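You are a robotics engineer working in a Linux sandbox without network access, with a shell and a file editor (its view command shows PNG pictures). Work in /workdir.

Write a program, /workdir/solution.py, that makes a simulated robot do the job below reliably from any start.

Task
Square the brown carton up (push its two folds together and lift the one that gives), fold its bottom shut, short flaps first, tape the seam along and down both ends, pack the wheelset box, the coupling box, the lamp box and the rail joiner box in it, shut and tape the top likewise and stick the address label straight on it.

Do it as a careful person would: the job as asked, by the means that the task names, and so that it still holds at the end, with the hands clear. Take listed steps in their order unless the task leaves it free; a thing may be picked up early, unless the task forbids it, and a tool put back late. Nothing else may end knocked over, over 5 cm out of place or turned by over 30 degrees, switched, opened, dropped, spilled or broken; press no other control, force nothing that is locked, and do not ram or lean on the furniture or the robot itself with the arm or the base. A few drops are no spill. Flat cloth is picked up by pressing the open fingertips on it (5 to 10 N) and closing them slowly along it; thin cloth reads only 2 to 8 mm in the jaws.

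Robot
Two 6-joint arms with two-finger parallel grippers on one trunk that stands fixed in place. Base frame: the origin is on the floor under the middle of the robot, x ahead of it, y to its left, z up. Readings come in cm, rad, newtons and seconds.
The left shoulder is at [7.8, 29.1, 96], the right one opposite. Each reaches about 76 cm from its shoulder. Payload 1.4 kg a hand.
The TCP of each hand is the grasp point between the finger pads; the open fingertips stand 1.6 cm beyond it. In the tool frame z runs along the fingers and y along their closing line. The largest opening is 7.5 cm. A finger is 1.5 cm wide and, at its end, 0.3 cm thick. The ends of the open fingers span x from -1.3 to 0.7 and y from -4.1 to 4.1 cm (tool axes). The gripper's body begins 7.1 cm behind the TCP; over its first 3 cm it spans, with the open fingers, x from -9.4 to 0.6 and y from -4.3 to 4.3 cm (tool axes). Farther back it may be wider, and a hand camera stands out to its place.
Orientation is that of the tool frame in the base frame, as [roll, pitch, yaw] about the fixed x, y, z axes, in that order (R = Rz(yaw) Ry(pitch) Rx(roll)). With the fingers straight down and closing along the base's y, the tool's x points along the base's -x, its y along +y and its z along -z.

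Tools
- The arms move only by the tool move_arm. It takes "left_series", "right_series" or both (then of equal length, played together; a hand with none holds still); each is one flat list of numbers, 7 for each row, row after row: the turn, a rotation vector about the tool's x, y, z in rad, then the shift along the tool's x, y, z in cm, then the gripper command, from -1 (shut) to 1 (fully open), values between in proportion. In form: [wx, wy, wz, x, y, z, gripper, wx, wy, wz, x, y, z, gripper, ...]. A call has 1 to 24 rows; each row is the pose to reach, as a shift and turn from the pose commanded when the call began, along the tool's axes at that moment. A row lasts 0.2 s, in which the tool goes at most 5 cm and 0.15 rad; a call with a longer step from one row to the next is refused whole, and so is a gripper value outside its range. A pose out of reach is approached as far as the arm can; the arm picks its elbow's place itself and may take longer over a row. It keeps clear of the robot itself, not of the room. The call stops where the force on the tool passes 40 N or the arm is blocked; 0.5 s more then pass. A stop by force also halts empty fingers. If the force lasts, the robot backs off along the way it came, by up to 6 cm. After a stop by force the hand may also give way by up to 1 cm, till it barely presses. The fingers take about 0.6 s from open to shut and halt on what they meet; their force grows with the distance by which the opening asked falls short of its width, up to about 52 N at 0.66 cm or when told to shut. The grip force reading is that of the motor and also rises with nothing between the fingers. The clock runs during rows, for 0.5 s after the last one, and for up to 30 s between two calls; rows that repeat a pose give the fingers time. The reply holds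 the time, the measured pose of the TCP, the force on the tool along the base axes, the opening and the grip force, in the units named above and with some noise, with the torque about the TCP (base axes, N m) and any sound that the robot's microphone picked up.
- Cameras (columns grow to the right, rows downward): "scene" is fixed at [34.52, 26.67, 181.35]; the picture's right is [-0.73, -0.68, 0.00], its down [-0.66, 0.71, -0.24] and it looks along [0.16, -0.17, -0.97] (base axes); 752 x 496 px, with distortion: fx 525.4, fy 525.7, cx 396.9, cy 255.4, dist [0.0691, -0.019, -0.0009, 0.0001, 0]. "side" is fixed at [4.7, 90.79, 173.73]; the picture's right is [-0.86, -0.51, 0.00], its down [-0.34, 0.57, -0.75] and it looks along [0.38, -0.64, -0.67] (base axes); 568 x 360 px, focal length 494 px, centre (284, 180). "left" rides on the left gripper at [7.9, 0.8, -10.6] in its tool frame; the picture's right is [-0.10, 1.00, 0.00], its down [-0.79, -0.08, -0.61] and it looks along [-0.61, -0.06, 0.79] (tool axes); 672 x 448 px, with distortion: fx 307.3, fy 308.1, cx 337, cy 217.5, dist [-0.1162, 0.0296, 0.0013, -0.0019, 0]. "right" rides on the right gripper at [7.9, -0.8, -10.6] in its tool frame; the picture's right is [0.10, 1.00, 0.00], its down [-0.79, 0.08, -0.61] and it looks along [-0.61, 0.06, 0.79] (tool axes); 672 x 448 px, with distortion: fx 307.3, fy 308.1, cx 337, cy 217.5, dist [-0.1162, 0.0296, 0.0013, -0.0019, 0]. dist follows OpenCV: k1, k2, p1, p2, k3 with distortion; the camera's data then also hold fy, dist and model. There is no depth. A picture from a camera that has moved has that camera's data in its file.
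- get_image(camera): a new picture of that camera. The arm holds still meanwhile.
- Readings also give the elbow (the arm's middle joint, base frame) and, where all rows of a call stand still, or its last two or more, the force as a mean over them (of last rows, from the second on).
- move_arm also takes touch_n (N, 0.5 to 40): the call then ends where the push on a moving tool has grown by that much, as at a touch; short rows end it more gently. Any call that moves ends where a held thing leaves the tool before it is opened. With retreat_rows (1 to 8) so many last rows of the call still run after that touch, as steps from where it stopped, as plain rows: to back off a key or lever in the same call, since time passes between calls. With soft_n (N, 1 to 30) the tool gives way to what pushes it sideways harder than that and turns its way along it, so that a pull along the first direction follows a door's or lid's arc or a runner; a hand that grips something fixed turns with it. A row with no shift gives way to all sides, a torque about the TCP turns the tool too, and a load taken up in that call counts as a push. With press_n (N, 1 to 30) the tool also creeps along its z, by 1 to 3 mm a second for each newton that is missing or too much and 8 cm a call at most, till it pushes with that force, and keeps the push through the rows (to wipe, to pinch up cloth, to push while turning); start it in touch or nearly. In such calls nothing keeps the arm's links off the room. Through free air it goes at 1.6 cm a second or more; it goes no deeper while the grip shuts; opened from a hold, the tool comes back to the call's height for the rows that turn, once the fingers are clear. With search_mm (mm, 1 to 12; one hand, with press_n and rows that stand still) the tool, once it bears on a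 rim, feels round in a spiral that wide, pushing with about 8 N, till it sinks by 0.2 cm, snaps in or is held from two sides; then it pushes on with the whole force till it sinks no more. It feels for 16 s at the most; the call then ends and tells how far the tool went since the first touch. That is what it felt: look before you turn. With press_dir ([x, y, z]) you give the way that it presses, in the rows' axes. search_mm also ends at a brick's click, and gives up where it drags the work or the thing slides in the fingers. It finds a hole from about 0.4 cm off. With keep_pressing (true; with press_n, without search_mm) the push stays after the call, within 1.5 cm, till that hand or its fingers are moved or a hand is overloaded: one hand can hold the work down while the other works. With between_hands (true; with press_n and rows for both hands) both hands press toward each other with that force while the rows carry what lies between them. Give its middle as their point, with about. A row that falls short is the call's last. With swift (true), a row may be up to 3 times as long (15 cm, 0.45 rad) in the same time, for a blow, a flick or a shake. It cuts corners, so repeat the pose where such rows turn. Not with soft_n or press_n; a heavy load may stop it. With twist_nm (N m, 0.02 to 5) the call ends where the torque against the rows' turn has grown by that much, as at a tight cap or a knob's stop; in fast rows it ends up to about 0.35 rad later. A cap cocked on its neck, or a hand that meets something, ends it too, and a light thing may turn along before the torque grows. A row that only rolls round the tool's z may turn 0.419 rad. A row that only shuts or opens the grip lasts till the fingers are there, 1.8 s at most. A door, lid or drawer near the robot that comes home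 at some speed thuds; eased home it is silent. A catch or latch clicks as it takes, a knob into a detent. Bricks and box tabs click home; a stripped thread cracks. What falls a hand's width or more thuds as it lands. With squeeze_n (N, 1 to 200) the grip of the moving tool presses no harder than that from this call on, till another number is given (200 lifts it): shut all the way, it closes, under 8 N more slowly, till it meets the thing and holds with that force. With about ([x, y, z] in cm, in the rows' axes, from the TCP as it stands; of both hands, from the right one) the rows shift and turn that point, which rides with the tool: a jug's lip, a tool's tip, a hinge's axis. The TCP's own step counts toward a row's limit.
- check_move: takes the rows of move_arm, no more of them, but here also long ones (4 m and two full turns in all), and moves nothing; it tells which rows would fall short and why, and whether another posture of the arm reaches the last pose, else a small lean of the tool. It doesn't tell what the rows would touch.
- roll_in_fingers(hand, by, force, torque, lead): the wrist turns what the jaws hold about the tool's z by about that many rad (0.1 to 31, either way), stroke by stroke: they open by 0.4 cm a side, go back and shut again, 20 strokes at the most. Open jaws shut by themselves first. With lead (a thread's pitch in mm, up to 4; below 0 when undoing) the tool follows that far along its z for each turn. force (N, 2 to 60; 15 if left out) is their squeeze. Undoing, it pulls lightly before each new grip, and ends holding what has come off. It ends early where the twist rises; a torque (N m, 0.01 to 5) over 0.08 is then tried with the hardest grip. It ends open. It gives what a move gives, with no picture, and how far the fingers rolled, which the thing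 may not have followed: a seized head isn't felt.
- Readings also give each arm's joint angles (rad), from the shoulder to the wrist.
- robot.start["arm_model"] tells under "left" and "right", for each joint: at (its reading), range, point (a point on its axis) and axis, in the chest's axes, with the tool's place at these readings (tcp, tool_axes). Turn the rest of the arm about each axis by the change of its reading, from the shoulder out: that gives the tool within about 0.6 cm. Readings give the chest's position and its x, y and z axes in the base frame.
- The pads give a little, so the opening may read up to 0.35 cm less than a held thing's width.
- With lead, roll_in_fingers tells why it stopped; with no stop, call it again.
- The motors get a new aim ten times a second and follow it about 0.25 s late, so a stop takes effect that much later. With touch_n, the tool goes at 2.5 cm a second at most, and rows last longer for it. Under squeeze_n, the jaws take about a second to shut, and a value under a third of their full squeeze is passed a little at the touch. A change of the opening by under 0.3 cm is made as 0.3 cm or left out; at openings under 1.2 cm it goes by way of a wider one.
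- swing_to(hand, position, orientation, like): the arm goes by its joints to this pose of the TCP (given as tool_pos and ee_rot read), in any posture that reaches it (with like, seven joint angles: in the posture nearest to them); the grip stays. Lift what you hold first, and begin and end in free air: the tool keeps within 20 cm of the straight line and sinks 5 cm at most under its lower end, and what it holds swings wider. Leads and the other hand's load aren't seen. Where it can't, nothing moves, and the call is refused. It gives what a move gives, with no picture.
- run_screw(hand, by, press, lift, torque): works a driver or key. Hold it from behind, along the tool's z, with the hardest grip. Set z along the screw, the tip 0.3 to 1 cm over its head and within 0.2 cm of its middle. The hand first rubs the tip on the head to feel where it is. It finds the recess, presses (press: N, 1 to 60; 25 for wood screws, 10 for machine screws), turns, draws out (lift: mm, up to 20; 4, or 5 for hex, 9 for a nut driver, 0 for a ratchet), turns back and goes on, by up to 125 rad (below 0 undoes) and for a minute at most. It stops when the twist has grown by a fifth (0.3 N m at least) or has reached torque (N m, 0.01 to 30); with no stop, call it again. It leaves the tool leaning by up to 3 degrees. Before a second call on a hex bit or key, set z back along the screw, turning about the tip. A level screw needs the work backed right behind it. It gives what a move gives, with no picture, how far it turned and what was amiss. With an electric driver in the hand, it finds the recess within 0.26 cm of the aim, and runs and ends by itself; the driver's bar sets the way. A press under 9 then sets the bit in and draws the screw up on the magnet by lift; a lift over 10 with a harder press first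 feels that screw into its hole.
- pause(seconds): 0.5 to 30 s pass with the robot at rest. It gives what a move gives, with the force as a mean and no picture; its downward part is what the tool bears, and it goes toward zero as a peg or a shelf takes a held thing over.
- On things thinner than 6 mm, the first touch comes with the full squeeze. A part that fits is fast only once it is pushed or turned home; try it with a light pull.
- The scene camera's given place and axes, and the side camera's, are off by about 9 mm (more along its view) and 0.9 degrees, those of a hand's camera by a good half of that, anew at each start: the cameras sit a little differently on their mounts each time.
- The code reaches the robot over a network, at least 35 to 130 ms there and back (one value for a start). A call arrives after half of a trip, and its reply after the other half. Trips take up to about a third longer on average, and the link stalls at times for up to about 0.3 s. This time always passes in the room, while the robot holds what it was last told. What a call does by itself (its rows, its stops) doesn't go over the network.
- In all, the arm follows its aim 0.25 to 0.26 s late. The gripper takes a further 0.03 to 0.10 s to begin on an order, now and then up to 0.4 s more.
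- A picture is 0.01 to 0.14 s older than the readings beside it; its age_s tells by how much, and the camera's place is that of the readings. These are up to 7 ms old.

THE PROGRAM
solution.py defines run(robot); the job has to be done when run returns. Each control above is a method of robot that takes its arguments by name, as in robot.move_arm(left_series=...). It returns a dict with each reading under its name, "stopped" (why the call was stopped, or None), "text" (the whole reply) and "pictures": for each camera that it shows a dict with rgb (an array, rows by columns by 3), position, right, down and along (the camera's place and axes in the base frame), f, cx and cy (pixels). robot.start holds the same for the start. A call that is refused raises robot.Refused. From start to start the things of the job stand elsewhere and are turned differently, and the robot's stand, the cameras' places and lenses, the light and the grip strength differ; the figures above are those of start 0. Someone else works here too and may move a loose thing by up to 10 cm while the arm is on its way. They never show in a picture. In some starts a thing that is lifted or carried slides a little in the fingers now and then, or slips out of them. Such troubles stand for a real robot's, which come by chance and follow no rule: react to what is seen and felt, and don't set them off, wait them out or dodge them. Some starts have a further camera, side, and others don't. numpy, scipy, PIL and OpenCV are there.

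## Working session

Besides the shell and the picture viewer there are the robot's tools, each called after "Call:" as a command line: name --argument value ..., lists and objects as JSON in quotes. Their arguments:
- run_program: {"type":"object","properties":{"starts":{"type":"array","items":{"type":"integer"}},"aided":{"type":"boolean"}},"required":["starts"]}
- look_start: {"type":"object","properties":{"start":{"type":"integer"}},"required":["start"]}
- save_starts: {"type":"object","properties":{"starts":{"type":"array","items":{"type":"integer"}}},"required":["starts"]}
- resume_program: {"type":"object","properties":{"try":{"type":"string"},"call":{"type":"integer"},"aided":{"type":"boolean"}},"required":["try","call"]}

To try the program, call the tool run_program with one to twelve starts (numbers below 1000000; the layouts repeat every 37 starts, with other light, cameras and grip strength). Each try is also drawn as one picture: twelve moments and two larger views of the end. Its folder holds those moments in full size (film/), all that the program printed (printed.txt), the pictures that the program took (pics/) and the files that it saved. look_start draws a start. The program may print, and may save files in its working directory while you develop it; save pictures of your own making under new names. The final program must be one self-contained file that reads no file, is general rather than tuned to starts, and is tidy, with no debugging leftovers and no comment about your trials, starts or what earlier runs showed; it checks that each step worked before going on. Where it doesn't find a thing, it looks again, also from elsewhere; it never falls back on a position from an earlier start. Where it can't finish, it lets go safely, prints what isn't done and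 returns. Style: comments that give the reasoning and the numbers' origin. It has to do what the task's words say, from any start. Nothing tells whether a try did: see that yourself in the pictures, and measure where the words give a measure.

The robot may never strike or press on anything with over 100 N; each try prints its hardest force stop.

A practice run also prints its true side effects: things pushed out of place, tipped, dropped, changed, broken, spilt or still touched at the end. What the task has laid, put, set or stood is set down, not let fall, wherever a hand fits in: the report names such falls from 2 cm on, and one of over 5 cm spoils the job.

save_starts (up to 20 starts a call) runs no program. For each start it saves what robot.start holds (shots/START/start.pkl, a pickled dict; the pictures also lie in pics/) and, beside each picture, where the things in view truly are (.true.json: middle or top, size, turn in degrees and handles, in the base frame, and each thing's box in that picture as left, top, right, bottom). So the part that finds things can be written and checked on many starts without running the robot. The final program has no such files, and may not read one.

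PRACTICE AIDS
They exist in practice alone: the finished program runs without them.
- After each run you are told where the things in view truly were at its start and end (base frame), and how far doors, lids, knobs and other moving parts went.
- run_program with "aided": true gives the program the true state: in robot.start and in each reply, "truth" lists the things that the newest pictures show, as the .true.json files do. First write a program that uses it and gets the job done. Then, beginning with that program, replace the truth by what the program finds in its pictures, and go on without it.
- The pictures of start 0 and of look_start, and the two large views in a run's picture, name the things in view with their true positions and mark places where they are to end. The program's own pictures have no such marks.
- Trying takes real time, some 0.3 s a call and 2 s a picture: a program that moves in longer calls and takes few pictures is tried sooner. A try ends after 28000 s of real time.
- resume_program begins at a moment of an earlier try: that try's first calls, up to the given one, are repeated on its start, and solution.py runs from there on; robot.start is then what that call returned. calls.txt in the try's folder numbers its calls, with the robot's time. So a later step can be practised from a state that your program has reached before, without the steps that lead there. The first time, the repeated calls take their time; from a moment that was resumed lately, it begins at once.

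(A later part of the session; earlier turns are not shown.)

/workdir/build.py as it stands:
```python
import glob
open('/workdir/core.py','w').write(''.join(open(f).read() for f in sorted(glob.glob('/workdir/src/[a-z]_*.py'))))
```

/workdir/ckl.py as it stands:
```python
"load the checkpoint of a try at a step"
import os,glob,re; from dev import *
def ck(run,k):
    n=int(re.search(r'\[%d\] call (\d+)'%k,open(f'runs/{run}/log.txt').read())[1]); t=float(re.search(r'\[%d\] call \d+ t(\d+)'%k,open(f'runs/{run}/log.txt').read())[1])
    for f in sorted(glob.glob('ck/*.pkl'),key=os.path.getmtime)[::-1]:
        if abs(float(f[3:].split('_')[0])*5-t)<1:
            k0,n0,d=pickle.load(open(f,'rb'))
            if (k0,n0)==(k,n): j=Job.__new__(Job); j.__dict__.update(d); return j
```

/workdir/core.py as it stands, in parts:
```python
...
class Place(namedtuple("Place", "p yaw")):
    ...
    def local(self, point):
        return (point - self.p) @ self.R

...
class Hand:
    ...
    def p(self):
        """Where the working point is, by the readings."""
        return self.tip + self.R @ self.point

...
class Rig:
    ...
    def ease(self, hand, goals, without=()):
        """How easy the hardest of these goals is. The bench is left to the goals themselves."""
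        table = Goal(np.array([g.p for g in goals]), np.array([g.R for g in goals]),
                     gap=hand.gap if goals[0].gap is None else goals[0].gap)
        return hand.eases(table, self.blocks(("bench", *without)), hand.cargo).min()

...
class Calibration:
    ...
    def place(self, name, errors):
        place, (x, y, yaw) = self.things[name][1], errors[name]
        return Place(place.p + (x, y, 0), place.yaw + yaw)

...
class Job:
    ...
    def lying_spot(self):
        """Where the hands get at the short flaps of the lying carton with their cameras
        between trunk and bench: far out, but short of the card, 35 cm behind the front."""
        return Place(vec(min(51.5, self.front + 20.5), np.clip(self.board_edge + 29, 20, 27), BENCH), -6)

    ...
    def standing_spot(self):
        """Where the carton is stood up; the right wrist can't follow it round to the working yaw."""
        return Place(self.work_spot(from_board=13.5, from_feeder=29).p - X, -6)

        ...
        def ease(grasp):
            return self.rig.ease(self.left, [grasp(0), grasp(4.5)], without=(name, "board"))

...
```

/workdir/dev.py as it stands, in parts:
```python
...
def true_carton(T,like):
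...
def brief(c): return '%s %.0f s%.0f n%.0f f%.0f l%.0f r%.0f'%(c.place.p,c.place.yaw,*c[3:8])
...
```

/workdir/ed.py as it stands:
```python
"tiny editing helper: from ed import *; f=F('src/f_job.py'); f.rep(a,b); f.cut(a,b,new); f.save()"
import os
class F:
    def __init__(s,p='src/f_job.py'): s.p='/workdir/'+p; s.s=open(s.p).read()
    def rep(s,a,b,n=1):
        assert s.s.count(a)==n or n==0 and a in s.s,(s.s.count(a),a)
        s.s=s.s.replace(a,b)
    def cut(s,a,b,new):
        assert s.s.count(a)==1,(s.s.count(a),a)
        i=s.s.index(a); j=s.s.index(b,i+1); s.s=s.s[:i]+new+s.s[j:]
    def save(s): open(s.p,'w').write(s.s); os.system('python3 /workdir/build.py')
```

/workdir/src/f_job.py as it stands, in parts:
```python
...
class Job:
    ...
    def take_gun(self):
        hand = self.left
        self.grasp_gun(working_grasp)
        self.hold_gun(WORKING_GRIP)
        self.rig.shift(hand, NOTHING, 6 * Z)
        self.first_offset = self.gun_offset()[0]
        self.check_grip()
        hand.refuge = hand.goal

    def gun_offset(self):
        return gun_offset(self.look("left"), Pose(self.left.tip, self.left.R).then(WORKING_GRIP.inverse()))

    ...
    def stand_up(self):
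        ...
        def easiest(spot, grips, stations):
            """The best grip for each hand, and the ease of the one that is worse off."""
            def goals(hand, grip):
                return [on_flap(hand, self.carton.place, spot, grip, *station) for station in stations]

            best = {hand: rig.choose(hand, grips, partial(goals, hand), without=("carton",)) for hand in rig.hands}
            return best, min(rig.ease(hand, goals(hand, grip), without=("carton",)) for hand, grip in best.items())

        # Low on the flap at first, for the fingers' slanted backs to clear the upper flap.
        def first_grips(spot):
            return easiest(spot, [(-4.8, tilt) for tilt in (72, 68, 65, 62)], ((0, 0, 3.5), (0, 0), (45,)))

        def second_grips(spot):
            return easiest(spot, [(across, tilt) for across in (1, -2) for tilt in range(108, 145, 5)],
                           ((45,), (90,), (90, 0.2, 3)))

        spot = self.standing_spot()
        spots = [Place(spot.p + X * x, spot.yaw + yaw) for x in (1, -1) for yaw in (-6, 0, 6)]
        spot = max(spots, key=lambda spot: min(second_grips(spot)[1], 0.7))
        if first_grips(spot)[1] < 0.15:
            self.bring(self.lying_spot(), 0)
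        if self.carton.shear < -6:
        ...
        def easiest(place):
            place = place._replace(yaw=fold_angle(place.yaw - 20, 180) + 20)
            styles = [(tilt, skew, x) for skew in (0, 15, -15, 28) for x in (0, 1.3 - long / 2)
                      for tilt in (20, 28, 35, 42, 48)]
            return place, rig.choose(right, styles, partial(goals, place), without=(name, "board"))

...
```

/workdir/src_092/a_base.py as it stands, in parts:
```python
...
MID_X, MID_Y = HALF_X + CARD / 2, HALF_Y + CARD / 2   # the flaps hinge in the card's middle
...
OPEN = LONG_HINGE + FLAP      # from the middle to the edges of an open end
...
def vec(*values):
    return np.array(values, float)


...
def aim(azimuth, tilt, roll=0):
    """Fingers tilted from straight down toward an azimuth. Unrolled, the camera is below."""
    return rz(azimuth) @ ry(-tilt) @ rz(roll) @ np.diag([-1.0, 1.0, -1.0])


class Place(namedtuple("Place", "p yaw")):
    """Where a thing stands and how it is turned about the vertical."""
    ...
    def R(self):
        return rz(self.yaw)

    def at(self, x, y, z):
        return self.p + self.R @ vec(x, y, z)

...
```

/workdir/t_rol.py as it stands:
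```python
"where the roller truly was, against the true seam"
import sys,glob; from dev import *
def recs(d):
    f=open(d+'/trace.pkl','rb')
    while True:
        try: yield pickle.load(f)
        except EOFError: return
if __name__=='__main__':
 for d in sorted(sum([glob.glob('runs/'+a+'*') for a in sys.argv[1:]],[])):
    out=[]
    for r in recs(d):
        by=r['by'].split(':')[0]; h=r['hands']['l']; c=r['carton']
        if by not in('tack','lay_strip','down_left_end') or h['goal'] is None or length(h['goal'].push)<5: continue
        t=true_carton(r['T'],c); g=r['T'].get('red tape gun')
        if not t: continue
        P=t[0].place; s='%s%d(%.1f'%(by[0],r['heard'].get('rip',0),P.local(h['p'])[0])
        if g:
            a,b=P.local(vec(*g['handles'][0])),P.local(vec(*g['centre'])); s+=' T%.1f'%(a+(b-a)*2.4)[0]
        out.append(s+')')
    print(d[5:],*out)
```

```bash
cd /workdir && sed -n '/square the carton/,/FAILED/p' runs/097_start3/log.txt | cut -c1-200 | head -40; echo; sed -n '/tape the top/,/put the tape/p' runs/097_start5/log.txt | cut -c1-200; python3 - <<'E'
from t_rol import *
from dev import *
for r in recs('runs/097_start3'):
    if 60<r['n']<150:
        t=r['carton'] and true_carton(r['T'],r['carton'])
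        print(r['n'],r['by'],'L',r['hands']['l']['p'],'R',r['hands']['r']['p'],t and brief(t[0])[:28])
E
```

```text
[2] call 39 t79 square the carton up
    flat carton [47.1 32.7] 1 err [0.1 0.5]
    76 true [47.2 33.9 87.6] 0 s-1 n0 f0 l0 r0 tilt 0 | err [0.1 0.2] -0 s+1
[3] call 77 t175 stand the carton bottom up
    93 true [51.1 25.6 87.4] -6 s-16 n0 f0 l0 r0 tilt 0 | err [-0.   0.2] -1 s+1
Once more, since nothing was felt where it should be.
   snag at call 102
    108 true [51.  24.7 87. ] -6 s-24 n0 f0 l0 r0 tilt 0 | err [0.1 0.4] -0 s-0 n-0 f+0 l+0 r+0
    124 true [51.2 24.9 87. ] -6 s-25 n0 f0 l0 r0 tilt 0 | err [0.1 0.4] -0 s+1
Once more, since nothing was felt where it should be.
   snag at call 133
    139 true [51.4 25.4 86.8] -6 s-29 n0 f0 l0 r0 tilt 0 | err [0.1 0.4] -0 s-0 n-0 f+0 l+0 r+0
    155 true [51.2 24.5 86.8] -6 s-28 n0 f0 l0 r0 tilt 0 | err [0.1 0.4] -0 s-1
Once more, since nothing was felt where it should be.
   snag at call 164
    170 true [51.5 25.8 86.8] -6 s-29 n0 f0 l0 r0 tilt 0 | err [0.1 0.4] -0 s-0 n-0 f+0 l+0 r+0
    187 true [51.2 24.5 86.8] -6 s-28 n0 f0 l0 r0 tilt 0 | err [0.1 0.3] -1 s-1
Once more, since nothing was felt where it should be.
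   snag at call 196
    202 true [51.5 25.8 86.8] -6 s-29 n0 f0 l0 r0 tilt 0 | err [0.1 0.3] -0 s-0 n-0 f+0 l+0 r+0
    218 true [51.2 24.5 86.7] -6 s-28 n0 f0 l0 r0 tilt 0 | err [0.1 0.4] -0 s-1
Once more, since nothing was felt where it should be.
   snag at call 227
    233 true [51.5 25.9 86.8] -6 s-29 n0 f0 l0 r0 tilt 0 | err [0.1 0.4] -1 s-0 n-0 f+0 l+0 r+0
    248 true [51.2 24.6 86.8] -6 s-29 n0 f0 l0 r0 tilt 0 | err [0.1 0.4] -0 s-0
Once more, since nothing was felt where it should be.
   snag at call 257
    263 true [51.5 25.9 86.8] -6 s-29 n0 f0 l0 r0 tilt 0 | err [0.1 0.4] -0 s-0 n-0 f+0 l+0 r+0
    278 true [51.1 24.7 86.8] -6 s-27 n0 f0 l0 r0 tilt 0 | err [0.2 0.3] -1 s-2
FAILED at call 287 Snag('nothing was felt where it should be') ['attempt:1394']

[14] call 505 t1121 tape the top
    gun offset [-0.4, -0.1, -1.5] 0.31
    gun offset [1.0, -0.1, -1.8] 0.38
    gun offset [1.2, 0.1, -1.8] 0.37
Once more, since the tape wasn't cut.
   snag at call 538
    549 true [48.6 15.6 84.7] -20 s0 n53 fnan l87 rnan tilt 0 | err [0.  0.2] 0 s-0 n+2 f+nan l-4 r+nan
    gun [39.9 52. ] 101 err [0.1 0.8]
    gun offset [-0.7, 0.2, 0.2] 0.47
    gun offset [-0.7, 0.2, 0.2] 0.47
    gun offset [-0.7, 0.3, 0.1] 0.46
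    gun offset [0.0, 0.3, -0.1] 0.46
    626 true [48.5 15.6 84.7] -20 s0 n90 fnan l90 rnan tilt 0 | err [0.2 0. ] 0
[15] call 627 t1356 put the tape gun back
61 raise_wall:1967 L [47.  48.9 83.2] R [47.6 21.6 94.7] None
62 raise_wall:1968 L [46.9 48.9 83.2] R [47.5 24.  95.1] None
63 try_travel:557 L [47.  32.7 98.3] R [47.5 24.  95.1] [46.9 34.4 87.6] 0 s-0 nnan 
64 feel:532 L [46.9 32.6 96.5] R [47.5 24.  95.1] [46.9 34.4 87.6] 0 s-0 nnan 
65 feel:536 L [46.9 32.6 96.2] R [47.5 24.  95.1] [46.9 34.4 87.6] 0 s-0 nnan 
66 feel:536 L [46.9 32.6 95.8] R [47.5 24.  95.1] [46.9 34.4 87.6] 0 s-0 nnan 
67 feel:536 L [46.9 32.6 95.5] R [47.5 24.  95.1] [46.9 34.4 87.6] 0 s-0 nnan 
68 feel:536 L [46.9 32.5 95.3] R [47.5 24.  95.1] [46.9 34.4 87.6] 0 s-0 nnan 
69 feel:539 L [46.8 32.6 95.3] R [47.5 24.  95.1] [46.9 34.4 87.6] 0 s-0 nnan 
70 lean_over:1989 L [46.8 32.5 95.3] R [47.5 20.9 96.6] [46.9 34.2 87.6] 0 s-2 nnan 
71 lean_over:1990 L [47.  42.6 91.1] R [47.5 20.9 96.5] [47.2 39.1 85.5] 0 s45 nnan 
73 lean_over:1992 L [47.  32.  98.8] R [47.5 20.8 96.6] [47.2 33.9 87.6] 0 s-1 nnan 
74 try_travel:557 L [ 29.   54.9 100. ] R [47.5 20.8 96.6] [47.2 33.9 87.6] 0 s-1 n0 f0
75 try_travel:557 L [29.  54.9 99.9] R [ 29.1 -55.1 100. ] [47.2 33.9 87.6] 0 s-1 n0 f0
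78 try_travel:557 L [47.8 48.4 84. ] R [ 29.1 -55.  100. ] [47.2 33.9 87.6] 0 s-1 n0 f0
80 try_travel:557 L [47.9 48.3 84. ] R [48.1 19.7 83.6] [47.2 33.9 87.6] 0 s-1 n0 fn
82 feel:532 L [47.8 46.2 83.6] R [48.  22.  83.8] [47.2 33.9 87.6] 0 s-1 n0 fn
83 feel:536 L [47.8 45.9 83.7] R [48.  22.2 83.8] [47.2 33.9 87.6] 0 s-1 n0 fn
84 feel:536 L [47.7 45.6 83.8] R [48.  22.6 83.9] [47.2 33.9 87.6] 0 s-1 n0 fn
85 feel:536 L [47.8 45.3 83.7] R [48.1 22.9 83.8] [47.2 33.8 87.6] 0 s-1 n0 fn
86 feel:536 L [47.9 45.1 83.6] R [48.  23.1 83.6] [47.2 33.4 87.6] 0 s-4 n0 fn
87 feel:536 L [47.9 45.  83.5] R [48.1 23.2 83.5] [47.2 33.3 87.6] 0 s-5 n0 fn
88 feel:539 L [47.7 44.9 83.8] R [47.9 23.2 83.5] [47.2 33.  87.6] 0 s-8 n0 fn
89 carry:2055 L [53.  37.7 83.8] R [50.9 16.3 83.4] [51.  25.6 87.5] -6 s-16 n0 
90 carry:2059 L [53.5 41.4 83.7] R [50.6 12.7 83.4] [51.1 25.6 87.3] -6 s-16 n0 
91 try_travel:557 L [ 29.2  55.  100. ] R [50.6 12.6 83.5] [51.1 25.6 87.3] -6 s-16 n0 
92 try_travel:557 L [ 29.1  55.  100. ] R [ 29.1 -55.1  99.8] [51.1 25.6 87.4] -6 s-16 n0 
94 try_travel:557 L [50.7 22.2 97.9] R [ 29.  -55.1  99.8] [51.1 25.6 87.4] -6 s-16 nna
95 feel:532 L [50.6 22.1 96. ] R [ 29.  -55.1  99.8] [51.1 25.6 87.4] -6 s-16 nna
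96 feel:536 L [50.6 22.  95.6] R [ 29.  -55.1  99.8] [51.1 25.6 87.4] -6 s-16 nna
97 feel:536 L [50.5 22.1 95.2] R [ 29.  -55.1  99.8] [51.1 25.6 87.4] -6 s-16 nna
98 feel:536 L [50.6 22.  95. ] R [ 29.  -55.1  99.8] [51.1 25.6 87.3] -6 s-16 n0 
99 feel:536 L [50.6 21.6 94.7] R [ 29.  -55.1  99.8] [51.  25.3 87.2] -6 s-19 n0 
100 feel:536 L [50.6 21.3 94.5] R [ 29.  -55.1  99.8] [51.  25.  87.1] -6 s-20 n0 
101 feel:536 L [50.5 20.9 94.3] R [ 29.  -55.1  99.8] [51.  24.8 87.1] -6 s-22 n0 
102 feel:536 L [50.5 20.5 94.1] R [ 29.  -55.1  99.8] [51.  24.7 87. ] -6 s-24 n0 
103 clear_hands:1403 L [50.5 20.4 94.3] R [ 29.  -55.2  99.8] [51.  24.7 87. ] -6 s-24 n0 
104 clear_hands:1420 L [48.9 22.4 99.5] R [ 29.  -55.2  99.8] [51.  24.7 87. ] -6 s-24 nna
105 clear_hands:1420 L [49.  22.4 99.5] R [ 27.7 -53.8 105.1] [51.  24.7 87. ] -6 s-24 nna
106 try_travel:557 L [29.  55.  99.9] R [ 27.7 -53.8 105.1] [51.  24.7 87. ] -6 s-24 n0 
107 try_travel:557 L [29.  55.  99.9] R [ 28.9 -55.1 100.1] [51.  24.7 87. ] -6 s-24 n0 
109 try_travel:557 L [53.  39.3 83. ] R [ 28.9 -55.  100. ] [51.  24.7 87. ] -6 s-24 n0 
111 try_travel:557 L [53.  39.3 83. ] R [50.2 10.9 83.1] [51.  24.6 87. ] -6 s-24 n0 
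113 feel:532 L [52.8 37.3 82.9] R [50.5 13.  83.1] [50.9 24.4 87. ] -6 s-24 n0 
114 feel:536 L [52.8 37.  83. ] R [50.6 13.4 83.1] [50.9 24.1 87. ] -6 s-24 n0 
115 feel:536 L [52.8 36.7 83. ] R [50.6 13.7 83.2] [50.9 23.7 87. ] -6 s-24 n0 
116 feel:536 L [52.8 36.4 83. ] R [50.6 14.  83.1] [50.9 23.4 86.9] -6 s-25 n0 
117 feel:536 L [52.8 36.1 83. ] R [50.6 14.3 83.1] [50.9 23.1 86.9] -6 s-25 n0 
118 feel:536 L [52.8 35.9 83. ] R [50.7 14.4 82.9] [50.9 23.  86.9] -6 s-25 n0 
119 feel:539 L [52.7 35.7 83.1] R [50.6 14.4 82.9] [50.8 22.9 86.9] -6 s-26 n0 
120 carry:2055 L [53.  37.7 83. ] R [51.  16.4 83. ] [51.2 24.8 87. ] -6 s-26 n0 
121 carry:2059 L [53.5 41.2 83.1] R [50.7 12.9 82.9] [51.2 24.9 86.9] -6 s-25 nna
122 try_travel:557 L [ 29.   55.1 100. ] R [50.7 12.9 82.8] [51.2 24.9 86.9] -6 s-25 n0 
123 try_travel:557 L [ 29.  55. 100.] R [ 29.1 -55.2  99.9] [51.2 24.9 87. ] -6 s-25 n0 
125 try_travel:557 L [50.8 20.5 97. ] R [ 29.1 -55.2  99.9] [51.2 24.9 86.9] -6 s-25 nna
126 feel:532 L [50.7 20.5 95.2] R [ 29.1 -55.2  99.9] [51.2 24.9 86.9] -6 s-25 n0 
127 feel:536 L [50.7 20.4 94.9] R [ 29.1 -55.2  99.9] [51.2 24.9 86.9] -6 s-25 n0 
128 feel:536 L [50.7 20.4 94.5] R [ 29.1 -55.2  99.9] [51.2 24.9 86.9] -6 s-25 n0 
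129 feel:536 L [50.7 20.3 94.1] R [ 29.1 -55.2  99.9] [51.2 24.8 86.9] -6 s-26 n0 
130 feel:536 L [50.7 20.1 93.9] R [ 29.1 -55.2  99.9] [51.2 24.7 86.8] -6 s-27 n0 
131 feel:536 L [50.6 19.9 93.7] R [ 29.1 -55.2  99.9] [51.2 24.5 86.7] -6 s-29 n0 
132 feel:536 L [50.6 19.7 93.4] R [ 29.1 -55.2  99.9] [51.2 24.5 86.6] -6 s-31 n0 
133 feel:536 L [50.8 19.7 93.1] R [ 29.1 -55.2  99.9] [51.4 24.7 86.5] -6 s-33 n0 
134 clear_hands:1403 L [50.7 19.7 93.2] R [ 29.1 -55.2  99.9] [51.4 24.8 86.4] -6 s-33 n0 
135 clear_hands:1420 L [49.2 21.5 98.5] R [ 29.1 -55.2  99.9] [51.4 25.4 86.7] -6 s-29 n0 
136 clear_hands:1420 L [49.2 21.5 98.5] R [ 27.7 -53.9 105.2] [51.4 25.4 86.7] -6 s-29 n0 
137 try_travel:557 L [ 28.9  55.1 100. ] R [ 27.7 -53.9 105.2] [51.4 25.4 86.8] -6 s-29 n0 
138 try_travel:557 L [ 28.9  55.1 100. ] R [ 28.9 -55.   99.9] [51.4 25.4 86.8] -6 s-29 n0 
140 try_travel:557 L [53.6 40.  82.8] R [ 28.9 -55.   99.9] [51.4 25.3 86.8] -6 s-29 n0 
141 try_travel:557 L [53.6 40.  82.7] R [50.8 11.7 82.8] [51.4 25.3 86.7] -6 s-29 n0 
143 feel:532 L [53.4 37.9 82.7] R [50.9 13.8 82.8] [51.4 24.7 86.8] -7 s-28 n0 
144 feel:536 L [53.5 37.7 82.7] R [50.9 14.1 82.9] [51.3 24.3 86.6] -7 s-31 n0 
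145 feel:536 L [53.5 37.3 82.7] R [50.9 14.4 82.9] [51.3 24.  86.6] -7 s-31 n0 
146 feel:536 L [53.4 37.  82.8] R [51.  14.7 82.8] [51.3 23.7 86.6] -7 s-31 nna
147 feel:536 L [53.4 36.7 82.8] R [51.  14.9 82.8] [51.2 23.4 86.6] -7 s-31 nna
148 feel:536 L [53.4 36.6 82.8] R [51.  15.1 82.7] [51.3 23.4 86.7] -7 s-30 nna
149 feel:536 L [53.5 36.5 82.8] R [51.1 15.2 82.5] [51.3 23.4 86.7] -7 s-29 nna
```

```bash
cd /workdir && cat > t_x.py <<'E'
from ckl import *; import fake
for run in ('097_start3','097_start82','097_start5'):
    j=ck(run,3); rig=j.rig; P=j.carton.place; print(run,P,j.lying_spot(),j.front,j.board_edge)
    def on_flap(hand,place,across,tilt,out=0,az=0):
        return Goal(place.at(2.6-OPEN-out,hand.side*MID_Y,across),place.R@aim(az,tilt),gap=4.5)
    L=j.lying_spot(); L=Place(vec(*L.p[:2],P.p[2]),L.yaw)
    for Q in [P]+[Place(L.p+(dx,dy,0),L.yaw+dyaw) for dx,dy,dyaw in ((0,0,0),(-5,0,0),(-10,0,0),(5,0,0),(10,0,0),(0,10,0),(0,-10,0),(-7,7,0),(-7,-7,0),(0,0,25),(0,0,-25))]:
        out=[]
        for hand in rig.hands:
            best=max(((rig.ease(hand,[on_flap(hand,Q,a,t,o) for o in (0,3.5)],('carton',)),a,t) for a,t in ((-4.8,72),(-4.8,65),(-4.8,58),(-4.8,50),(-4.8,42))),key=lambda x:x[0])
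            out.append('%.2f %s %s %s'%(*best,fake.why(rig,hand,[on_flap(hand,Q,*best[1:],o) for o in (0,3.5)],('carton',))))
        print('  ',Q.p[:2],round(Q.yaw),out)
E
python3 t_x.py; sed -n 1,60p src/a_base.py; grep -l "keeps being\|elsewhere" runs/*/log.txt; cat t_mv.py
```

```text
097_start3 Place(p=array([47.3, 34. , 87.6]), yaw=np.float64(0.32153017614498064)) Place(p=array([51.5, 27. , 80. ]), yaw=-6) 36.048726976793226 1.9422559211103856
   [47.3 34. ] 0 ['0.54 -4.8 72 0:gun#-86', '0.84 -4.8 72 0:D']
   [51.5 27. ] -6 ['1.00 -4.8 65 1:J3', '1.00 -4.8 72 0:D']
   [46.5 27. ] -6 ['0.98 -4.8 42 1:trunk#-31', '0.07 -4.8 42 0:D']
   [41.5 27. ] -6 ['-0.92 -4.8 42 1:trunk#-32', '-1.22 -4.8 42 1:trunk#-32']
   [56.5 27. ] -6 ['1.00 -4.8 72 1:J4', '1.00 -4.8 72 0:D']
   [61.5 27. ] -6 ['1.00 -4.8 72 1:gun#-49', '0.35 -4.8 72 0:D']
   [51.5 37. ] -6 ['-1.77 -4.8 42 0:gun#-88', '-3.49 -4.8 72 1:D']
   [51.5 17. ] -6 ['1.00 -4.8 58 1:J3', '1.00 -4.8 72 0:board#-89']
   [44.5 34. ] -6 ['0.71 -4.8 42 1:trunk#-31', '-2.05 -4.8 72 1:trunk#-31']
   [44.5 20. ] -6 ['0.61 -4.8 42 1:trunk#-31', '-0.41 -4.8 42 1:trunk#-32']
   [51.5 27. ] 19 ['1.00 -4.8 50 1:J3', '1.00 -4.8 72 0:board#-65']
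   [51.5 27. ] -31 ['0.48 -4.8 42 0:gun#-34', '-7.37 -4.8 42 1:D']
097_start82 Place(p=array([51.5, 19.7, 87.6]), yaw=np.float64(-6.422907311481457)) Place(p=array([51.5, 20. , 80. ]), yaw=-6) 40.00872198411949 -13.041704455004885
   [51.5 19.7] -6 ['1.00 -4.8 65 1:J3', '1.00 -4.8 72 1:J5']
   [51.5 20. ] -6 ['1.00 -4.8 65 1:J3', '1.00 -4.8 72 1:J5']
   [46.5 20. ] -6 ['0.98 -4.8 42 1:trunk#-31', '0.61 -4.8 42 1:trunk#-31']
   [41.5 20. ] -6 ['-0.92 -4.8 42 1:trunk#-32', '-1.22 -4.8 42 1:trunk#-32']
   [56.5 20. ] -6 ['1.00 -4.8 72 1:J4', '1.00 -4.8 72 1:J5']
   [61.5 20. ] -6 ['1.00 -4.8 72 1:J4', '1.00 -4.8 72 1:J5']
   [51.5 30. ] -6 ['-0.90 -4.8 42 1:gun#-88', '0.81 -4.8 72 1:D']
   [51.5 10. ] -6 ['1.00 -4.8 65 1:J3', '1.00 -4.8 72 1:trunk#-31']
   [44.5 27. ] -6 ['0.61 -4.8 42 1:trunk#-31', '-0.41 -4.8 42 1:trunk#-32']
   [44.5 13. ] -6 ['0.61 -4.8 42 1:trunk#-31', '-0.41 -4.8 42 1:trunk#-32']
   [51.5 20. ] 19 ['1.00 -4.8 58 1:trunk#-29', '1.00 -4.8 72 1:J4']
   [51.5 20. ] -31 ['0.58 -4.8 42 0:gun#-34', '-3.17 -4.8 42 1:D']
097_start5 Place(p=array([50.5, 20.5, 87.6]), yaw=np.float64(-5.1456915096916065)) Place(p=array([50.8, 20. , 80. ]), yaw=-6) 30.2674650593539 -17.962837634933972
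   [50.5 20.5] -5 ['1.00 -4.8 58 1:J3', '1.00 -4.8 72 1:trunk#-31']
   [50.8 20. ] -6 ['1.00 -4.8 58 1:J3', '1.00 -4.8 72 1:J5']
   [45.8 20. ] -6 ['0.68 -4.8 42 1:trunk#-31', '0.43 -4.8 42 1:trunk#-32']
   [40.8 20. ] -6 ['-1.22 -4.8 42 1:trunk#-32', '-1.22 -4.8 42 1:trunk#-30']
   [55.8 20. ] -6 ['1.00 -4.8 72 1:J4', '1.00 -4.8 72 1:J5']
   [60.8 20. ] -6 ['1.00 -4.8 72 1:J4', '1.00 -4.8 72 1:J5']
   [50.8 30. ] -6 ['-0.96 -4.8 42 1:gun#-84', '0.48 -4.8 72 1:D']
   [50.8 10. ] -6 ['1.00 -4.8 65 1:J3', '1.00 -4.8 72 1:trunk#-31']
   [43.8 27. ] -6 ['0.27 -4.8 42 0:gun#-78', '-0.90 -4.8 42 1:trunk#-32']
   [43.8 13. ] -6 ['0.59 -4.8 42 1:trunk#-32', '-0.90 -4.8 42 1:trunk#-32']
   [50.8 20. ] 19 ['1.00 -4.8 42 1:trunk#-29', '1.00 -4.8 72 1:J4']
   [50.8 20. ] -31 ['-0.52 -4.8 72 0:gun#-33', '-3.25 -4.8 42 1:D']
"""Makes up the brown carton, packs the four boxes in it, tapes it and labels it.

Lengths are in cm, forces in N and angles in degrees unless they are joint angles (rad).
"""
import copy
import re
from collections import Counter, namedtuple
from functools import partial
from itertools import permutations, product

import cv2
import numpy as np
from scipy.spatial.transform import Rotation

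X, Y, Z = np.eye(3)
LEVEL = np.eye(3)

# ---------------------------------------------------------------------------------------
# The things of the job, as measured on the bench
# ---------------------------------------------------------------------------------------

BENCH = 80.0                  # height of the bench top

# The carton's own axes: x across it, y along the seam, z toward the open end.
HALF_X, HALF_Y = 7.25, 10.5   # half the inside; the walls' creases lie on their inner faces
CARD = 0.35                   # thickness of the card
MID_X, MID_Y = HALF_X + CARD / 2, HALF_Y + CARD / 2   # the flaps hinge in the card's middle
END = HALF_Y + CARD           # from the middle to the outside of an end wall
LONG_HINGE = 4.6              # from the middle of the walls to the long flaps' creases
SHORT_HINGE = 4.25            # the short flaps' creases lie one card lower
FLAP = 7.25                   # from crease to free edge
SHUT = LONG_HINGE + CARD / 2  # from the middle to the outside of a shut end
OPEN = LONG_HINGE + FLAP      # from the middle to the edges of an open end
TAPE = 4.8                    # width of the tape

BOXES = {                     # in the order of packing: colour, then length, width, height
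    "wheelset box": ("blue", (7.0, 4.0, 3.4)),
    "coupling box": ("red", (6.2, 4.2, 2.4)),
    "lamp box": ("green", (7.2, 3.6, 2.8)),
    "rail joiner box": ("yellow", (5.2, 3.6, 2.6)),
}
BOARD = (42.0, 19.0, 1.4)     # carries the boxes and the label feeder
LABEL = (11.4, 7.6)
LABEL_Z = 88.9                # it lies on top of its feeder...
OVERHANG = 2.4                # ...and one end stands out by this much


class Snag(Exception):
    """A step did not go as it should."""


# ---------------------------------------------------------------------------------------
# Small geometry
# ---------------------------------------------------------------------------------------

def vec(*values):
    return np.array(values, float)


def turn(rotvec):
runs/094_start33/log.txt
"t_mv.py RUN names... : the calls at which a thing truly moved"
import sys; from t_rol import *
last={}
for r in recs('runs/'+sys.argv[1]):
    for n in sys.argv[2:]:
        t=r['T'].get(n)
        if not t: continue
        k=np.r_[t['centre'],t['yaw']/10]
        if n in last and np.abs(k-last[n]).max()>.25:
            print(r['n'],r['by'],n,t['centre'],t['yaw'],t['tilt'],*[f"{a}:{h['p']} w{h['w']:.1f}" for a,h in r['hands'].items() if h['goal'] is not None])
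        last[n]=k
```

```bash
cd /workdir && cat > t_dist.py <<'E'
"things that moved during a travel while no hand was near"
import sys,glob; from t_rol import *
names=['brown carton','back wall','wheelset box','coupling box','lamp box','rail joiner box','red tape gun','address label','spares board']
for d in sorted(glob.glob('runs/'+sys.argv[1])):
    last={}; out=[]
    try: R=list(recs(d))
    except Exception as e: continue
    for r in R:
        for n in names:
            t=r['T'].get(n)
            if not t: continue
            k=np.array(t['centre'])
            if n in last and r['n']-last[n][1]<4 and np.linalg.norm(k-last[n][0])>1.5 and r['by'].startswith('try_travel'):
                near=min(np.linalg.norm(h['tip']-k) for h in r['hands'].values() if h['w']<5 and h['w']>1) if any(1<h['w']<5 for h in r['hands'].values()) else 99
                if near>(14 if 'gun' in n else 4) and n!='address label': out.append('%d %s %s'%(r['n'],n,(k-last[n][0])[:2].round(1)))
            last[n]=k,r['n']
    print(d[5:],out)
E
python3 t_dist.py '09[0-7]*'; grep -n "elsewhere" -B8 runs/094_start33/log.txt | cut -c1-150
```

```text
090_start17 []
091_start18 []
092_start17 []
094_start0 []
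094_start11 ['232 brown carton [ 0.6 -5.1]', '234 back wall [ 1.6 -1.9]']
094_start2 []
094_start23 []
094_start26 ['415 rail joiner box [1.7 2.6]']
094_start27 []
094_start3 ['101 back wall [-0.5  1.6]', '129 back wall [-0.1  1.7]', '398 wheelset box [5.  2.2]']
094_start32 []
094_start33 []
094_start36 []
094_start4 []
094_start9 []
095_start3 []
096_start0 []
096_start1 []
096_start21 []
096_start3 ['384 coupling box [-25.6  27.8]']
096_start32 ['190 brown carton [ 0.1 -4.7]', '192 back wall [ 0.9 -1.7]']
096_start33 []
096_start36 []
096_start5 ['237 red tape gun [ 2.7 24. ]']
096_start6 ['279 wheelset box [-2.3 -0.1]', '281 wheelset box [-3.7 -0.1]']
096_start7 ['334 coupling box [0.1 5.6]', '337 coupling box [0.1 2. ]']
097_start3 []
097_start5 ['403 rail joiner box [-1.1 -7. ]']
097_start82 []
097_start84 []
097_start86 []
097_start87 ['295 wheelset box [-0.2 -4.5]', '298 wheelset box [-0.1 -1.6]']
097_start88 []
097_start89 ['321 wheelset box [11.1  8.1]']
097_start90 []
097_start91 []
67-    coupling box [19.1 11.3] 93 err [-27.3  -8.6]
68-Once more, since there is no way for the left hand to [19. 13. 86.].
69-   snag at call 451
70-    457 true [44.5 25.4 84.7] -16 s0 n0 f1 l0 rnan tilt 0 | err [0.2 0.4] 1 s-0 n-2 f+1 l+0 r+nan
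71-    coupling box [30.2 -4.3] 6 err [-16.2 -24.2]
72-    coupling box [18.8  6.9] -1 err [-27.6 -13. ]
73-    coupling box [20.  3.] 121 err [-26.4 -16.9]
74-    coupling box [30.7  3.7] 174 err [-15.7 -16.2]
75:Once more, since the coupling box keeps being elsewhere.
```

```bash
cd /workdir && cat > t_x.py <<'E'
from ckl import *; import fake
for run in ('097_start3','096_start3','094_start9','096_start21'):
    j=ck(run,3); rig=j.rig; P=j.carton.place; print(run,P,j.lying_spot(),j.standing_spot(),j.gun_park)
    def on_flap(hand, start, spot, grip, turned, up=0.7, out=0, gap=None):
            across, tilt = grip
            middle = start.p + (spot.p - start.p) * min(turned / 45, 1)
            middle[2] = BENCH + OPEN * sin(turned) + (MID_X + CARD / 2) * cos(turned) + up
            R = rz(start.yaw + (spot.yaw - start.yaw) * turned / 90) @ ry(turned)
            return Goal(middle + R @ vec(2.6 - OPEN - out, hand.side * MID_Y, across), R @ aim(0, tilt), gap=gap)
    S=j.standing_spot()
    for spot in [Place(S.p + X * x, S.yaw + yaw) for x in (1, -1) for yaw in (-6, 0, 6)]:
      e2=[max(rig.ease(hand,[on_flap(hand,P,spot,(a,t),*st) for st in ((45,), (90,), (90, 0.2, 3))],('carton',)) for a in (1,-2) for t in range(108,145,5)) for hand in rig.hands]
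      out=[]
      for hand in rig.hands:
        best=max(((rig.ease(hand,G,('carton',)),t,fake.why(rig,hand,G,('carton',))) for t in (80,76,72,68,65,62) for G in [[on_flap(hand,P,spot,(-4.8,t),*st) for st in ((0,0,3.5),(0,0),(45,))]]))
        out.append('%.2f %s %s'%best)
      print('  ',spot.p[:2],spot.yaw,'second %.2f %.2f'%tuple(e2),'first',out)
E
python3 t_x.py
```

```text
097_start3 Place(p=array([47.3, 34. , 87.6]), yaw=np.float64(0.32153017614498064)) Place(p=array([51.5, 27. , 80. ]), yaw=-6) Place(p=array([45. , 19.1,  0. ]), yaw=-6) Place(p=array([45., 55., 80.]), yaw=108)
   [46.  19.1] -12 second 1.00 -1.33 first ['0.61 72 0:J3', '0.27 80 0:trunk#-3']
   [46.  19.1] -6 second 1.00 -0.35 first ['0.61 72 0:J3', '0.27 80 0:trunk#-3']
   [46.  19.1] 0 second 1.00 0.43 first ['0.61 72 0:J3', '0.54 76 2:D']
   [44.  19.1] -12 second 1.00 -1.22 first ['0.61 72 0:J3', '0.27 80 0:trunk#-3']
   [44.  19.1] -6 second 1.00 -0.35 first ['0.61 72 0:J3', '0.64 76 2:D']
   [44.  19.1] 0 second 1.00 0.32 first ['0.61 72 0:J3', '0.99 76 2:D']
096_start3 Place(p=array([47.3, 34.4, 87.6]), yaw=np.float64(-0.3541337939151663)) Place(p=array([51.5, 27. , 80. ]), yaw=-6) Place(p=array([45. , 19.1,  0. ]), yaw=-6) Place(p=array([45. , 55.1, 80. ]), yaw=108)
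   [46.  19.1] -12 second 1.00 -1.32 first ['0.79 72 0:J3', '0.23 80 0:trunk#-3']
   [46.  19.1] -6 second 1.00 -0.33 first ['0.79 72 0:J3', '0.23 80 0:trunk#-3']
   [46.  19.1] 0 second 1.00 0.44 first ['0.79 72 0:J3', '0.52 76 2:D']
   [44.  19.1] -12 second 1.00 -1.20 first ['0.79 72 0:J3', '0.23 80 0:trunk#-3']
   [44.  19.1] -6 second 1.00 -0.39 first ['0.79 72 0:J3', '0.61 76 2:D']
   [44.  19.1] 0 second 1.00 0.26 first ['0.79 72 0:J3', '0.93 76 1:D']
094_start9 Place(p=array([51.4, 27.6, 87.6]), yaw=np.float64(-5.93061066208871)) Place(p=array([51.5, 25. , 80. ]), yaw=-6) Place(p=array([44.4, 14. ,  0. ]), yaw=-6) Place(p=array([44.4, 53.1, 80. ]), yaw=108)
   [45.4 14. ] -12 second 1.00 0.37 first ['1.00 68 0:J3', '1.00 80 0:trunk#-24']
   [45.4 14. ] -6 second 1.00 1.00 first ['1.00 68 0:J3', '1.00 80 0:trunk#-24']
   [45.4 14. ] 0 second 1.00 1.00 first ['1.00 68 0:J3', '1.00 80 0:trunk#-24']
   [43.4 14. ] -12 second 1.00 0.60 first ['1.00 68 0:J3', '1.00 80 0:trunk#-24']
   [43.4 14. ] -6 second 1.00 1.00 first ['1.00 68 0:J3', '1.00 80 0:trunk#-24']
   [43.4 14. ] 0 second 1.00 1.00 first ['1.00 68 0:J3', '1.00 80 0:trunk#-24']
096_start21 Place(p=array([47.5, 30.9, 87.6]), yaw=np.float64(-2.8877985463348352)) Place(p=array([51.5, 27. , 80. ]), yaw=-6) Place(p=array([47. , 15.9,  0. ]), yaw=-6) Place(p=array([47. , 51.4, 80. ]), yaw=103)
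   [48.  15.9] -12 second 1.00 -0.11 first ['0.86 65 0:J3', '0.70 76 2:D']
   [48.  15.9] -6 second 1.00 0.58 first ['0.86 65 0:J3', '0.82 76 0:trunk#-31']
   [48.  15.9] 0 second 1.00 0.97 first ['0.86 65 0:J3', '0.82 76 0:trunk#-31']
   [46.  15.9] -12 second 1.00 -0.04 first ['0.86 65 0:J3', '0.82 76 0:trunk#-31']
   [46.  15.9] -6 second 1.00 0.65 first ['0.86 65 0:J3', '0.82 76 0:trunk#-31']
   [46.  15.9] 0 second 1.00 1.00 first ['0.86 65 0:J3', '0.82 76 0:trunk#-31']
```

```bash
cd /workdir && cat > e1.py <<'E'
from ed import *
f=F('src/f_job.py')
f.rep('''        # Low on the flap at first, for the fingers' slanted backs to clear the upper flap.
        def first_grips(spot):
            return easiest(spot, [(-4.8, tilt) for tilt in (72, 68, 65, 62)], ((0, 0, 3.5), (0, 0), (45,)))
''','''        # Low on the flap at first, for the fingers' slanted backs to clear the upper flap.
        # Tilted by 76 degrees, a hand's camera needs more room in front of the bench.
        def first_grips(spot):
            tilts = [72, 68, 65, 62] + [76] * int(self.carton.place.p[0] < self.front + 16)
            return easiest(spot, [(-4.8, tilt) for tilt in tilts], ((0, 0, 3.5), (0, 0), (45,)))
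''')
f.save()
E
python3 e1.py && python3 build.py; grep -n "gun" runs/097_start5/log.txt | cut -c1-150; ls runs/097_start5/ | head -100 | tr '\n' ' '; python3 - <<'E'
from t_rol import *
for r in recs('runs/097_start5'):
    if 505<r['n']<546:
        g=r['T'].get('red tape gun'); c=r['carton']
        print(r['n'],r['by'],r['heard'],'roller',c.place.local(r['hands']['l']['p']),'w %.2f'%r['hands']['l']['w'],g and (g['centre'],g['yaw'],g['tilt']))
E
```

```text
9:    gun [36.9 35.5] 1 err [-0.1  0.8]
11:[1] call 31 t66 lay the tape gun ready
26:    gun offset [-0.4, 0.2, -0.1] 0.45
27:    gun offset [-0.4, 0.2, -0.1] 0.45
28:    gun offset [-0.1, 0.1, 0.0] 0.46
29:    gun offset [0.0, 0.3, -0.4] 0.47
64:    gun offset [-0.4, -0.1, -1.5] 0.31
65:    gun offset [1.0, -0.1, -1.8] 0.38
66:    gun offset [1.2, 0.1, -1.8] 0.37
70:    gun [39.9 52. ] 101 err [0.1 0.8]
71:    gun offset [-0.7, 0.2, 0.2] 0.47
72:    gun offset [-0.7, 0.2, 0.2] 0.47
73:    gun offset [-0.7, 0.3, 0.1] 0.46
74:    gun offset [0.0, 0.3, -0.1] 0.46
76:[15] call 627 t1356 put the tape gun back
calls.txt film film.png log.txt look_003.pkl look_006.pkl look_009.pkl look_012.pkl look_015.pkl look_016.pkl look_019.pkl look_020.pkl look_023.pkl look_024.pkl look_027.pkl look_028.pkl look_033.pkl look_042.pkl look_047.pkl look_050.pkl look_074.pkl look_078.pkl look_094.pkl look_098.pkl look_104.pkl look_107.pkl look_113.pkl look_116.pkl look_123.pkl look_127.pkl look_139.pkl look_142.pkl look_157.pkl look_159.pkl look_170.pkl look_173.pkl look_177.pkl look_178.pkl look_180.pkl look_182.pkl look_184.pkl look_204.pkl look_206.pkl look_212.pkl look_216.pkl look_244.pkl look_248.pkl look_261.pkl look_264.pkl look_278.pkl look_281.pkl look_293.pkl look_296.pkl look_301.pkl look_312.pkl look_314.pkl look_317.pkl look_329.pkl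 look_332.pkl look_337.pkl look_348.pkl look_350.pkl look_353.pkl look_365.pkl look_368.pkl look_373.pkl look_384.pkl look_386.pkl look_389.pkl look_401.pkl look_404.pkl look_407.pkl look_410.pkl look_415.pkl look_426.pkl look_428.pkl look_432.pkl look_444.pkl look_447.pkl look_453.pkl look_456.pkl look_462.pkl look_465.pkl look_472.pkl look_476.pkl look_491.pkl look_493.pkl look_504.pkl look_507.pkl look_511.pkl look_512.pkl look_514.pkl look_516.pkl look_518.pkl look_549.pkl look_551.pkl look_553.pkl look_555.pkl look_559.pkl look_560.pkl 506 try_travel:557 {} roller [-22.8  32.3   1.8] w 7.49 ([36.2, 58.9, 82.9], 103.0, 0)
508 grasp_gun:1630 {} roller [-22.8  32.4  -4.1] w 7.49 ([36.2, 58.9, 82.9], 103.0, 0)
509 grasp_gun:1631 {} roller [-22.7  32.5  -4.1] w 2.18 ([35.6, 58.9, 82.9], 103.0, 0)
510 take_gun:1686 {} roller [-22.9  32.8   1.9] w 2.81 ([35.6, 59.1, 86.1], 104.0, 22)
513 try_travel:557 {} roller [-31.3  51.7   4.5] w 2.18 ([35.7, 59.2, 86.7], 103.0, 14)
515 tack:2348 {} roller [-31.3  51.7   4.5] w 2.18 ([35.7, 59.2, 86.7], 103.0, 14)
517 try_travel:557 {} roller [0.1 3.4 9.9] w 2.18 ([53.1, 22.5, 109.5], -88.0, 101)
519 feel:532 {} roller [0.1 2.8 7.6] w 2.18 ([53.0, 22.4, 107.3], -89.0, 101)
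520 feel:536 {} roller [-0.   2.8  7.1] w 2.18 ([52.9, 22.4, 106.8], -89.0, 101)
521 feel:536 {} roller [0.  2.8 6.5] w 2.18 ([52.9, 22.4, 106.3], -89.0, 101)
522 feel:536 {} roller [0.1 2.8 6. ] w 2.18 ([53.0, 22.4, 105.7], -89.0, 101)
523 feel:536 {} roller [0.1 2.8 5.5] w 2.18 ([53.0, 22.4, 105.3], -89.0, 101)
524 feel:536 {} roller [0.1 2.9 5.1] w 2.18 ([53.0, 22.4, 104.9], -88.0, 101)
525 feel:536 {} roller [0.4 2.8 5. ] w 2.18 ([53.1, 22.3, 104.8], -87.0, 102)
526 feel:539 {} roller [0.2 2.9 4.8] w 2.18 ([53.1, 22.4, 104.8], -88.0, 102)
527 tack:2356 {} roller [0.1 9.8 4.8] w 2.18 ([55.4, 28.7, 104.7], -89.0, 101)
528 down_left_end:2366 {} roller [-0.  14.2  2.9] w 2.18 ([58.5, 37.0, 99.8], -96.0, 97)
529 feel:532 {} roller [-0.1 13.2  2.7] w 2.18 ([58.1, 36.5, 99.5], -96.0, 97)
530 feel:536 {} roller [-0.1 12.9  2.8] w 2.18 ([58.0, 36.1, 99.6], -96.0, 97)
531 feel:536 {} roller [-0.1 12.4  2.8] w 2.18 ([57.8, 35.7, 99.6], -96.0, 97)
532 feel:536 {} roller [-0.1 12.   2.9] w 2.18 ([57.7, 35.3, 99.6], -96.0, 97)
533 feel:536 {} roller [ 0.1 11.8  2.9] w 2.18 ([57.7, 35.1, 99.7], -95.0, 97)
534 feel:539 {} roller [-0.  11.4  2.9] w 2.18 ([57.7, 35.1, 99.7], -95.0, 97)
535 down_left_end:2369 {} roller [-0.1 11.4 -0.3] w 2.18 ([57.7, 35.1, 96.5], -95.0, 97)
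536 down_left_end:2371 {} roller [ 0.2 12.2 -0.1] w 2.18 ([55.8, 30.0, 99.7], -87.0, 101)
537 down_left_end:2371 {} roller [ 0.4 12.7  0.2] w 2.18 ([55.0, 27.5, 100.3], -76.0, 103)
538 down_left_end:2375 {} roller [ 0.4 20.   9.1] w 2.18 ([57.2, 33.8, 109.1], -76.0, 103)
539 clear_hands:1403 {} roller [ 0.6 20.4  9.4] w 2.18 ([57.3, 33.8, 109.4], -74.0, 103)
540 clear_hands:1420 {} roller [-3.1 21.  11.7] w 2.18 ([53.8, 35.2, 111.8], -71.0, 104)
541 clear_hands:1420 {} roller [-3.1 21.  11.7] w 2.18 ([53.8, 35.3, 111.8], -71.0, 104)
542 try_travel:557 {} roller [-22.   31.8   1.2] w 2.18 ([36.1, 58.3, 86.1], 103.0, 13)
543 lay_gun_down:1748 {} roller [-22.3  33.6  -2.3] w 2.18 ([36.4, 60.2, 83.7], 103.0, 5)
544 lay_gun_down:1751 {} roller [-22.3  33.3  -3.2] w 2.18 ([36.4, 60.1, 83.1], 102.0, 2)
545 let_gun_go:1638 {} roller [-22.2  31.5  -4.1] w 7.49 ([36.3, 60.1, 82.9], 102.0, 0)
```

```bash
cd /workdir && for d in runs/09[4-7]*; do echo -n "${d#runs/}: "; awk '/^\[[0-9]+\]|^Once/{first=1} /gun offset/{ if(first){printf "%s %s %s %s | ", $3,$4,$5,$6; first=0} }' $d/log.txt; echo; done; sed -n '/^def gun_offset/,/^def /p' src/e_gun.py
```

```text
094_start0: 
094_start11: [0.0, 0.2, -0.2] 0.45 | [0.4, 0.2, -0.1] 0.43 | [-0.3, 0.2, -0.3] 0.44 | 
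094_start2: [0.0, 0.2, -0.3] 0.46 | [-1.0, 0.2, -0.3] 0.46 | [0.5, 0.3, 0.4] 0.42 | 
094_start23: [-0.6, 0.3, -0.4] 0.45 | [-0.3, 0.3, -0.5] 0.45 | 
094_start26: [-0.3, 0.2, -0.3] 0.47 | [-0.3, 0.2, -0.3] 0.47 | 
094_start27: [-0.8, 0.4, -0.1] 0.47 | [-0.2, 0.5, -0.1] 0.46 | 
094_start3: [0.0, 0.1, -0.5] 0.47 | 
094_start32: 
094_start33: [-0.2, 0.2, 0.0] 0.44 | [-0.8, 0.2, 0.2] 0.45 | 
094_start36: [-0.7, 0.4, -0.4] 0.45 | 
094_start4: [-0.1, 0.2, 0.0] 0.44 | [-0.2, 0.2, 0.0] 0.44 | 
094_start9: [-0.9, 0.2, -0.1] 0.46 | [-0.5, 0.3, -0.3] 0.45 | 
095_start3: 
096_start0: [-0.7, 0.3, -0.1] 0.45 | [0.4, 0.3, -0.2] 0.46 | 
096_start1: [0.1, 0.4, 0.3] 0.39 | [-0.2, 0.3, 0.3] 0.41 | 
096_start21: [0.3, 0.3, -0.3] 0.43 | [-0.3, 0.2, -0.3] 0.46 | 
096_start3: [-0.7, 0.3, -0.4] 0.47 | 
096_start32: [-0.1, 0.2, 0.2] 0.44 | [-1.1, 0.3, -0.1] 0.46 | 
096_start33: [-0.2, 0.2, 0.3] 0.44 | [-0.1, 0.2, 0.1] 0.44 | 
096_start36: [-0.5, 0.4, -0.5] 0.44 | [0.0, 0.2, -0.2] 0.44 | 
096_start5: [-0.2, 0.1, 0.1] 0.45 | 
096_start6: [-0.5, 0.4, 0.2] 0.46 | [-0.2, 0.4, 0.2] 0.45 | 
096_start7: [0.0, 0.2, -0.2] 0.45 | [-0.2, 0.3, -0.2] 0.45 | 
097_start3: 
097_start5: [-0.4, 0.2, -0.1] 0.45 | [-0.4, -0.1, -1.5] 0.31 | [-0.7, 0.2, 0.2] 0.47 | 
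097_start82: [-0.1, 0.1, -0.5] 0.46 | [-0.2, 0.1, -0.6] 0.46 | 
097_start84: [-0.5, 0.2, 0.1] 0.46 | [-0.4, 0.3, -0.2] 0.46 | 
097_start86: [-0.4, 0.4, -0.4] 0.45 | [-0.3, 0.3, -0.4] 0.46 | 
097_start87: [-0.5, 0.1, -0.4] 0.46 | [-0.1, 0.1, -0.4] 0.45 | 
097_start88: [-0.2, -0.1, -0.3] 0.44 | [-0.1, -0.2, -0.3] 0.44 | [-0.2, -0.1, -0.4] 0.44 | 
097_start89: [-0.5, 0.3, -0.4] 0.45 | [-0.3, 0.3, -0.5] 0.45 | 
097_start90: [0.2, 0.3, -0.2] 0.42 | [-0.1, 0.2, -0.1] 0.43 | 
097_start91: [-0.2, 0.4, 0.1] 0.42 | [-0.1, 0.4, 0.4] 0.41 | 
def gun_offset(view, gun):
    """For the camera of the hand that holds it: how far the gun is from this pose, in its
    axes, and the score. The rims of the roll lie right before that camera."""
    shape, view = Shape(), copy.copy(view)
    for radius in (3.65, 3.8, ROLL_RADIUS):   # a groove runs round the hub
        shape.ring(HUB + 2.6 * Z, radius)
    view.eye, view.axes, view.covers = gun.inverse().at(view.eye), view.axes @ gun.R, []
    places = np.array(list(product(both_ways(3, 0.1), both_ways(0.5, 0.1), both_ways(1.8, 0.1), [0])))
    # In lots, to spare the memory; each is led by the same place, which decides what is in view.
    scores = np.concatenate([view.match(shape, np.vstack([places[0], lot]))[1:] for lot in np.array_split(places, 60)])
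    return places[scores.argmax(), :3], scores.max()


def gun_skin():
```

```bash
cd /workdir && cat > e1.py <<'E'
from ed import *
f=F('src/f_job.py')
f.rep('''        self.first_offset = self.gun_offset()[0]
''','''        # The camera's mount accounts for 0.6 cm at the most; the rest is a slip.
        self.first_offset = np.clip(self.gun_offset()[0], -0.6, 0.6)
''')
f.save()
E
python3 e1.py && python3 build.py; python3 fake.py 3; rm -rf runs/08[89]* runs/09[0-2]*
```

```text
3 calls 419 rows 4674 91s carry:l ease 0.4(1:gun#-44) carry:l ease 0.4(3:gun#-44) carry:r ease -0.2(3:label#-41) carry:l ease 0.4(1:gun#-44) carry:r ease -0.3(3:label#-41) roll_flap:r ease 0.4(1:label#-30) roll_flap:r ease 0.3(2:label#-3) carry:l ease 0.4(1:gun#-44)
```

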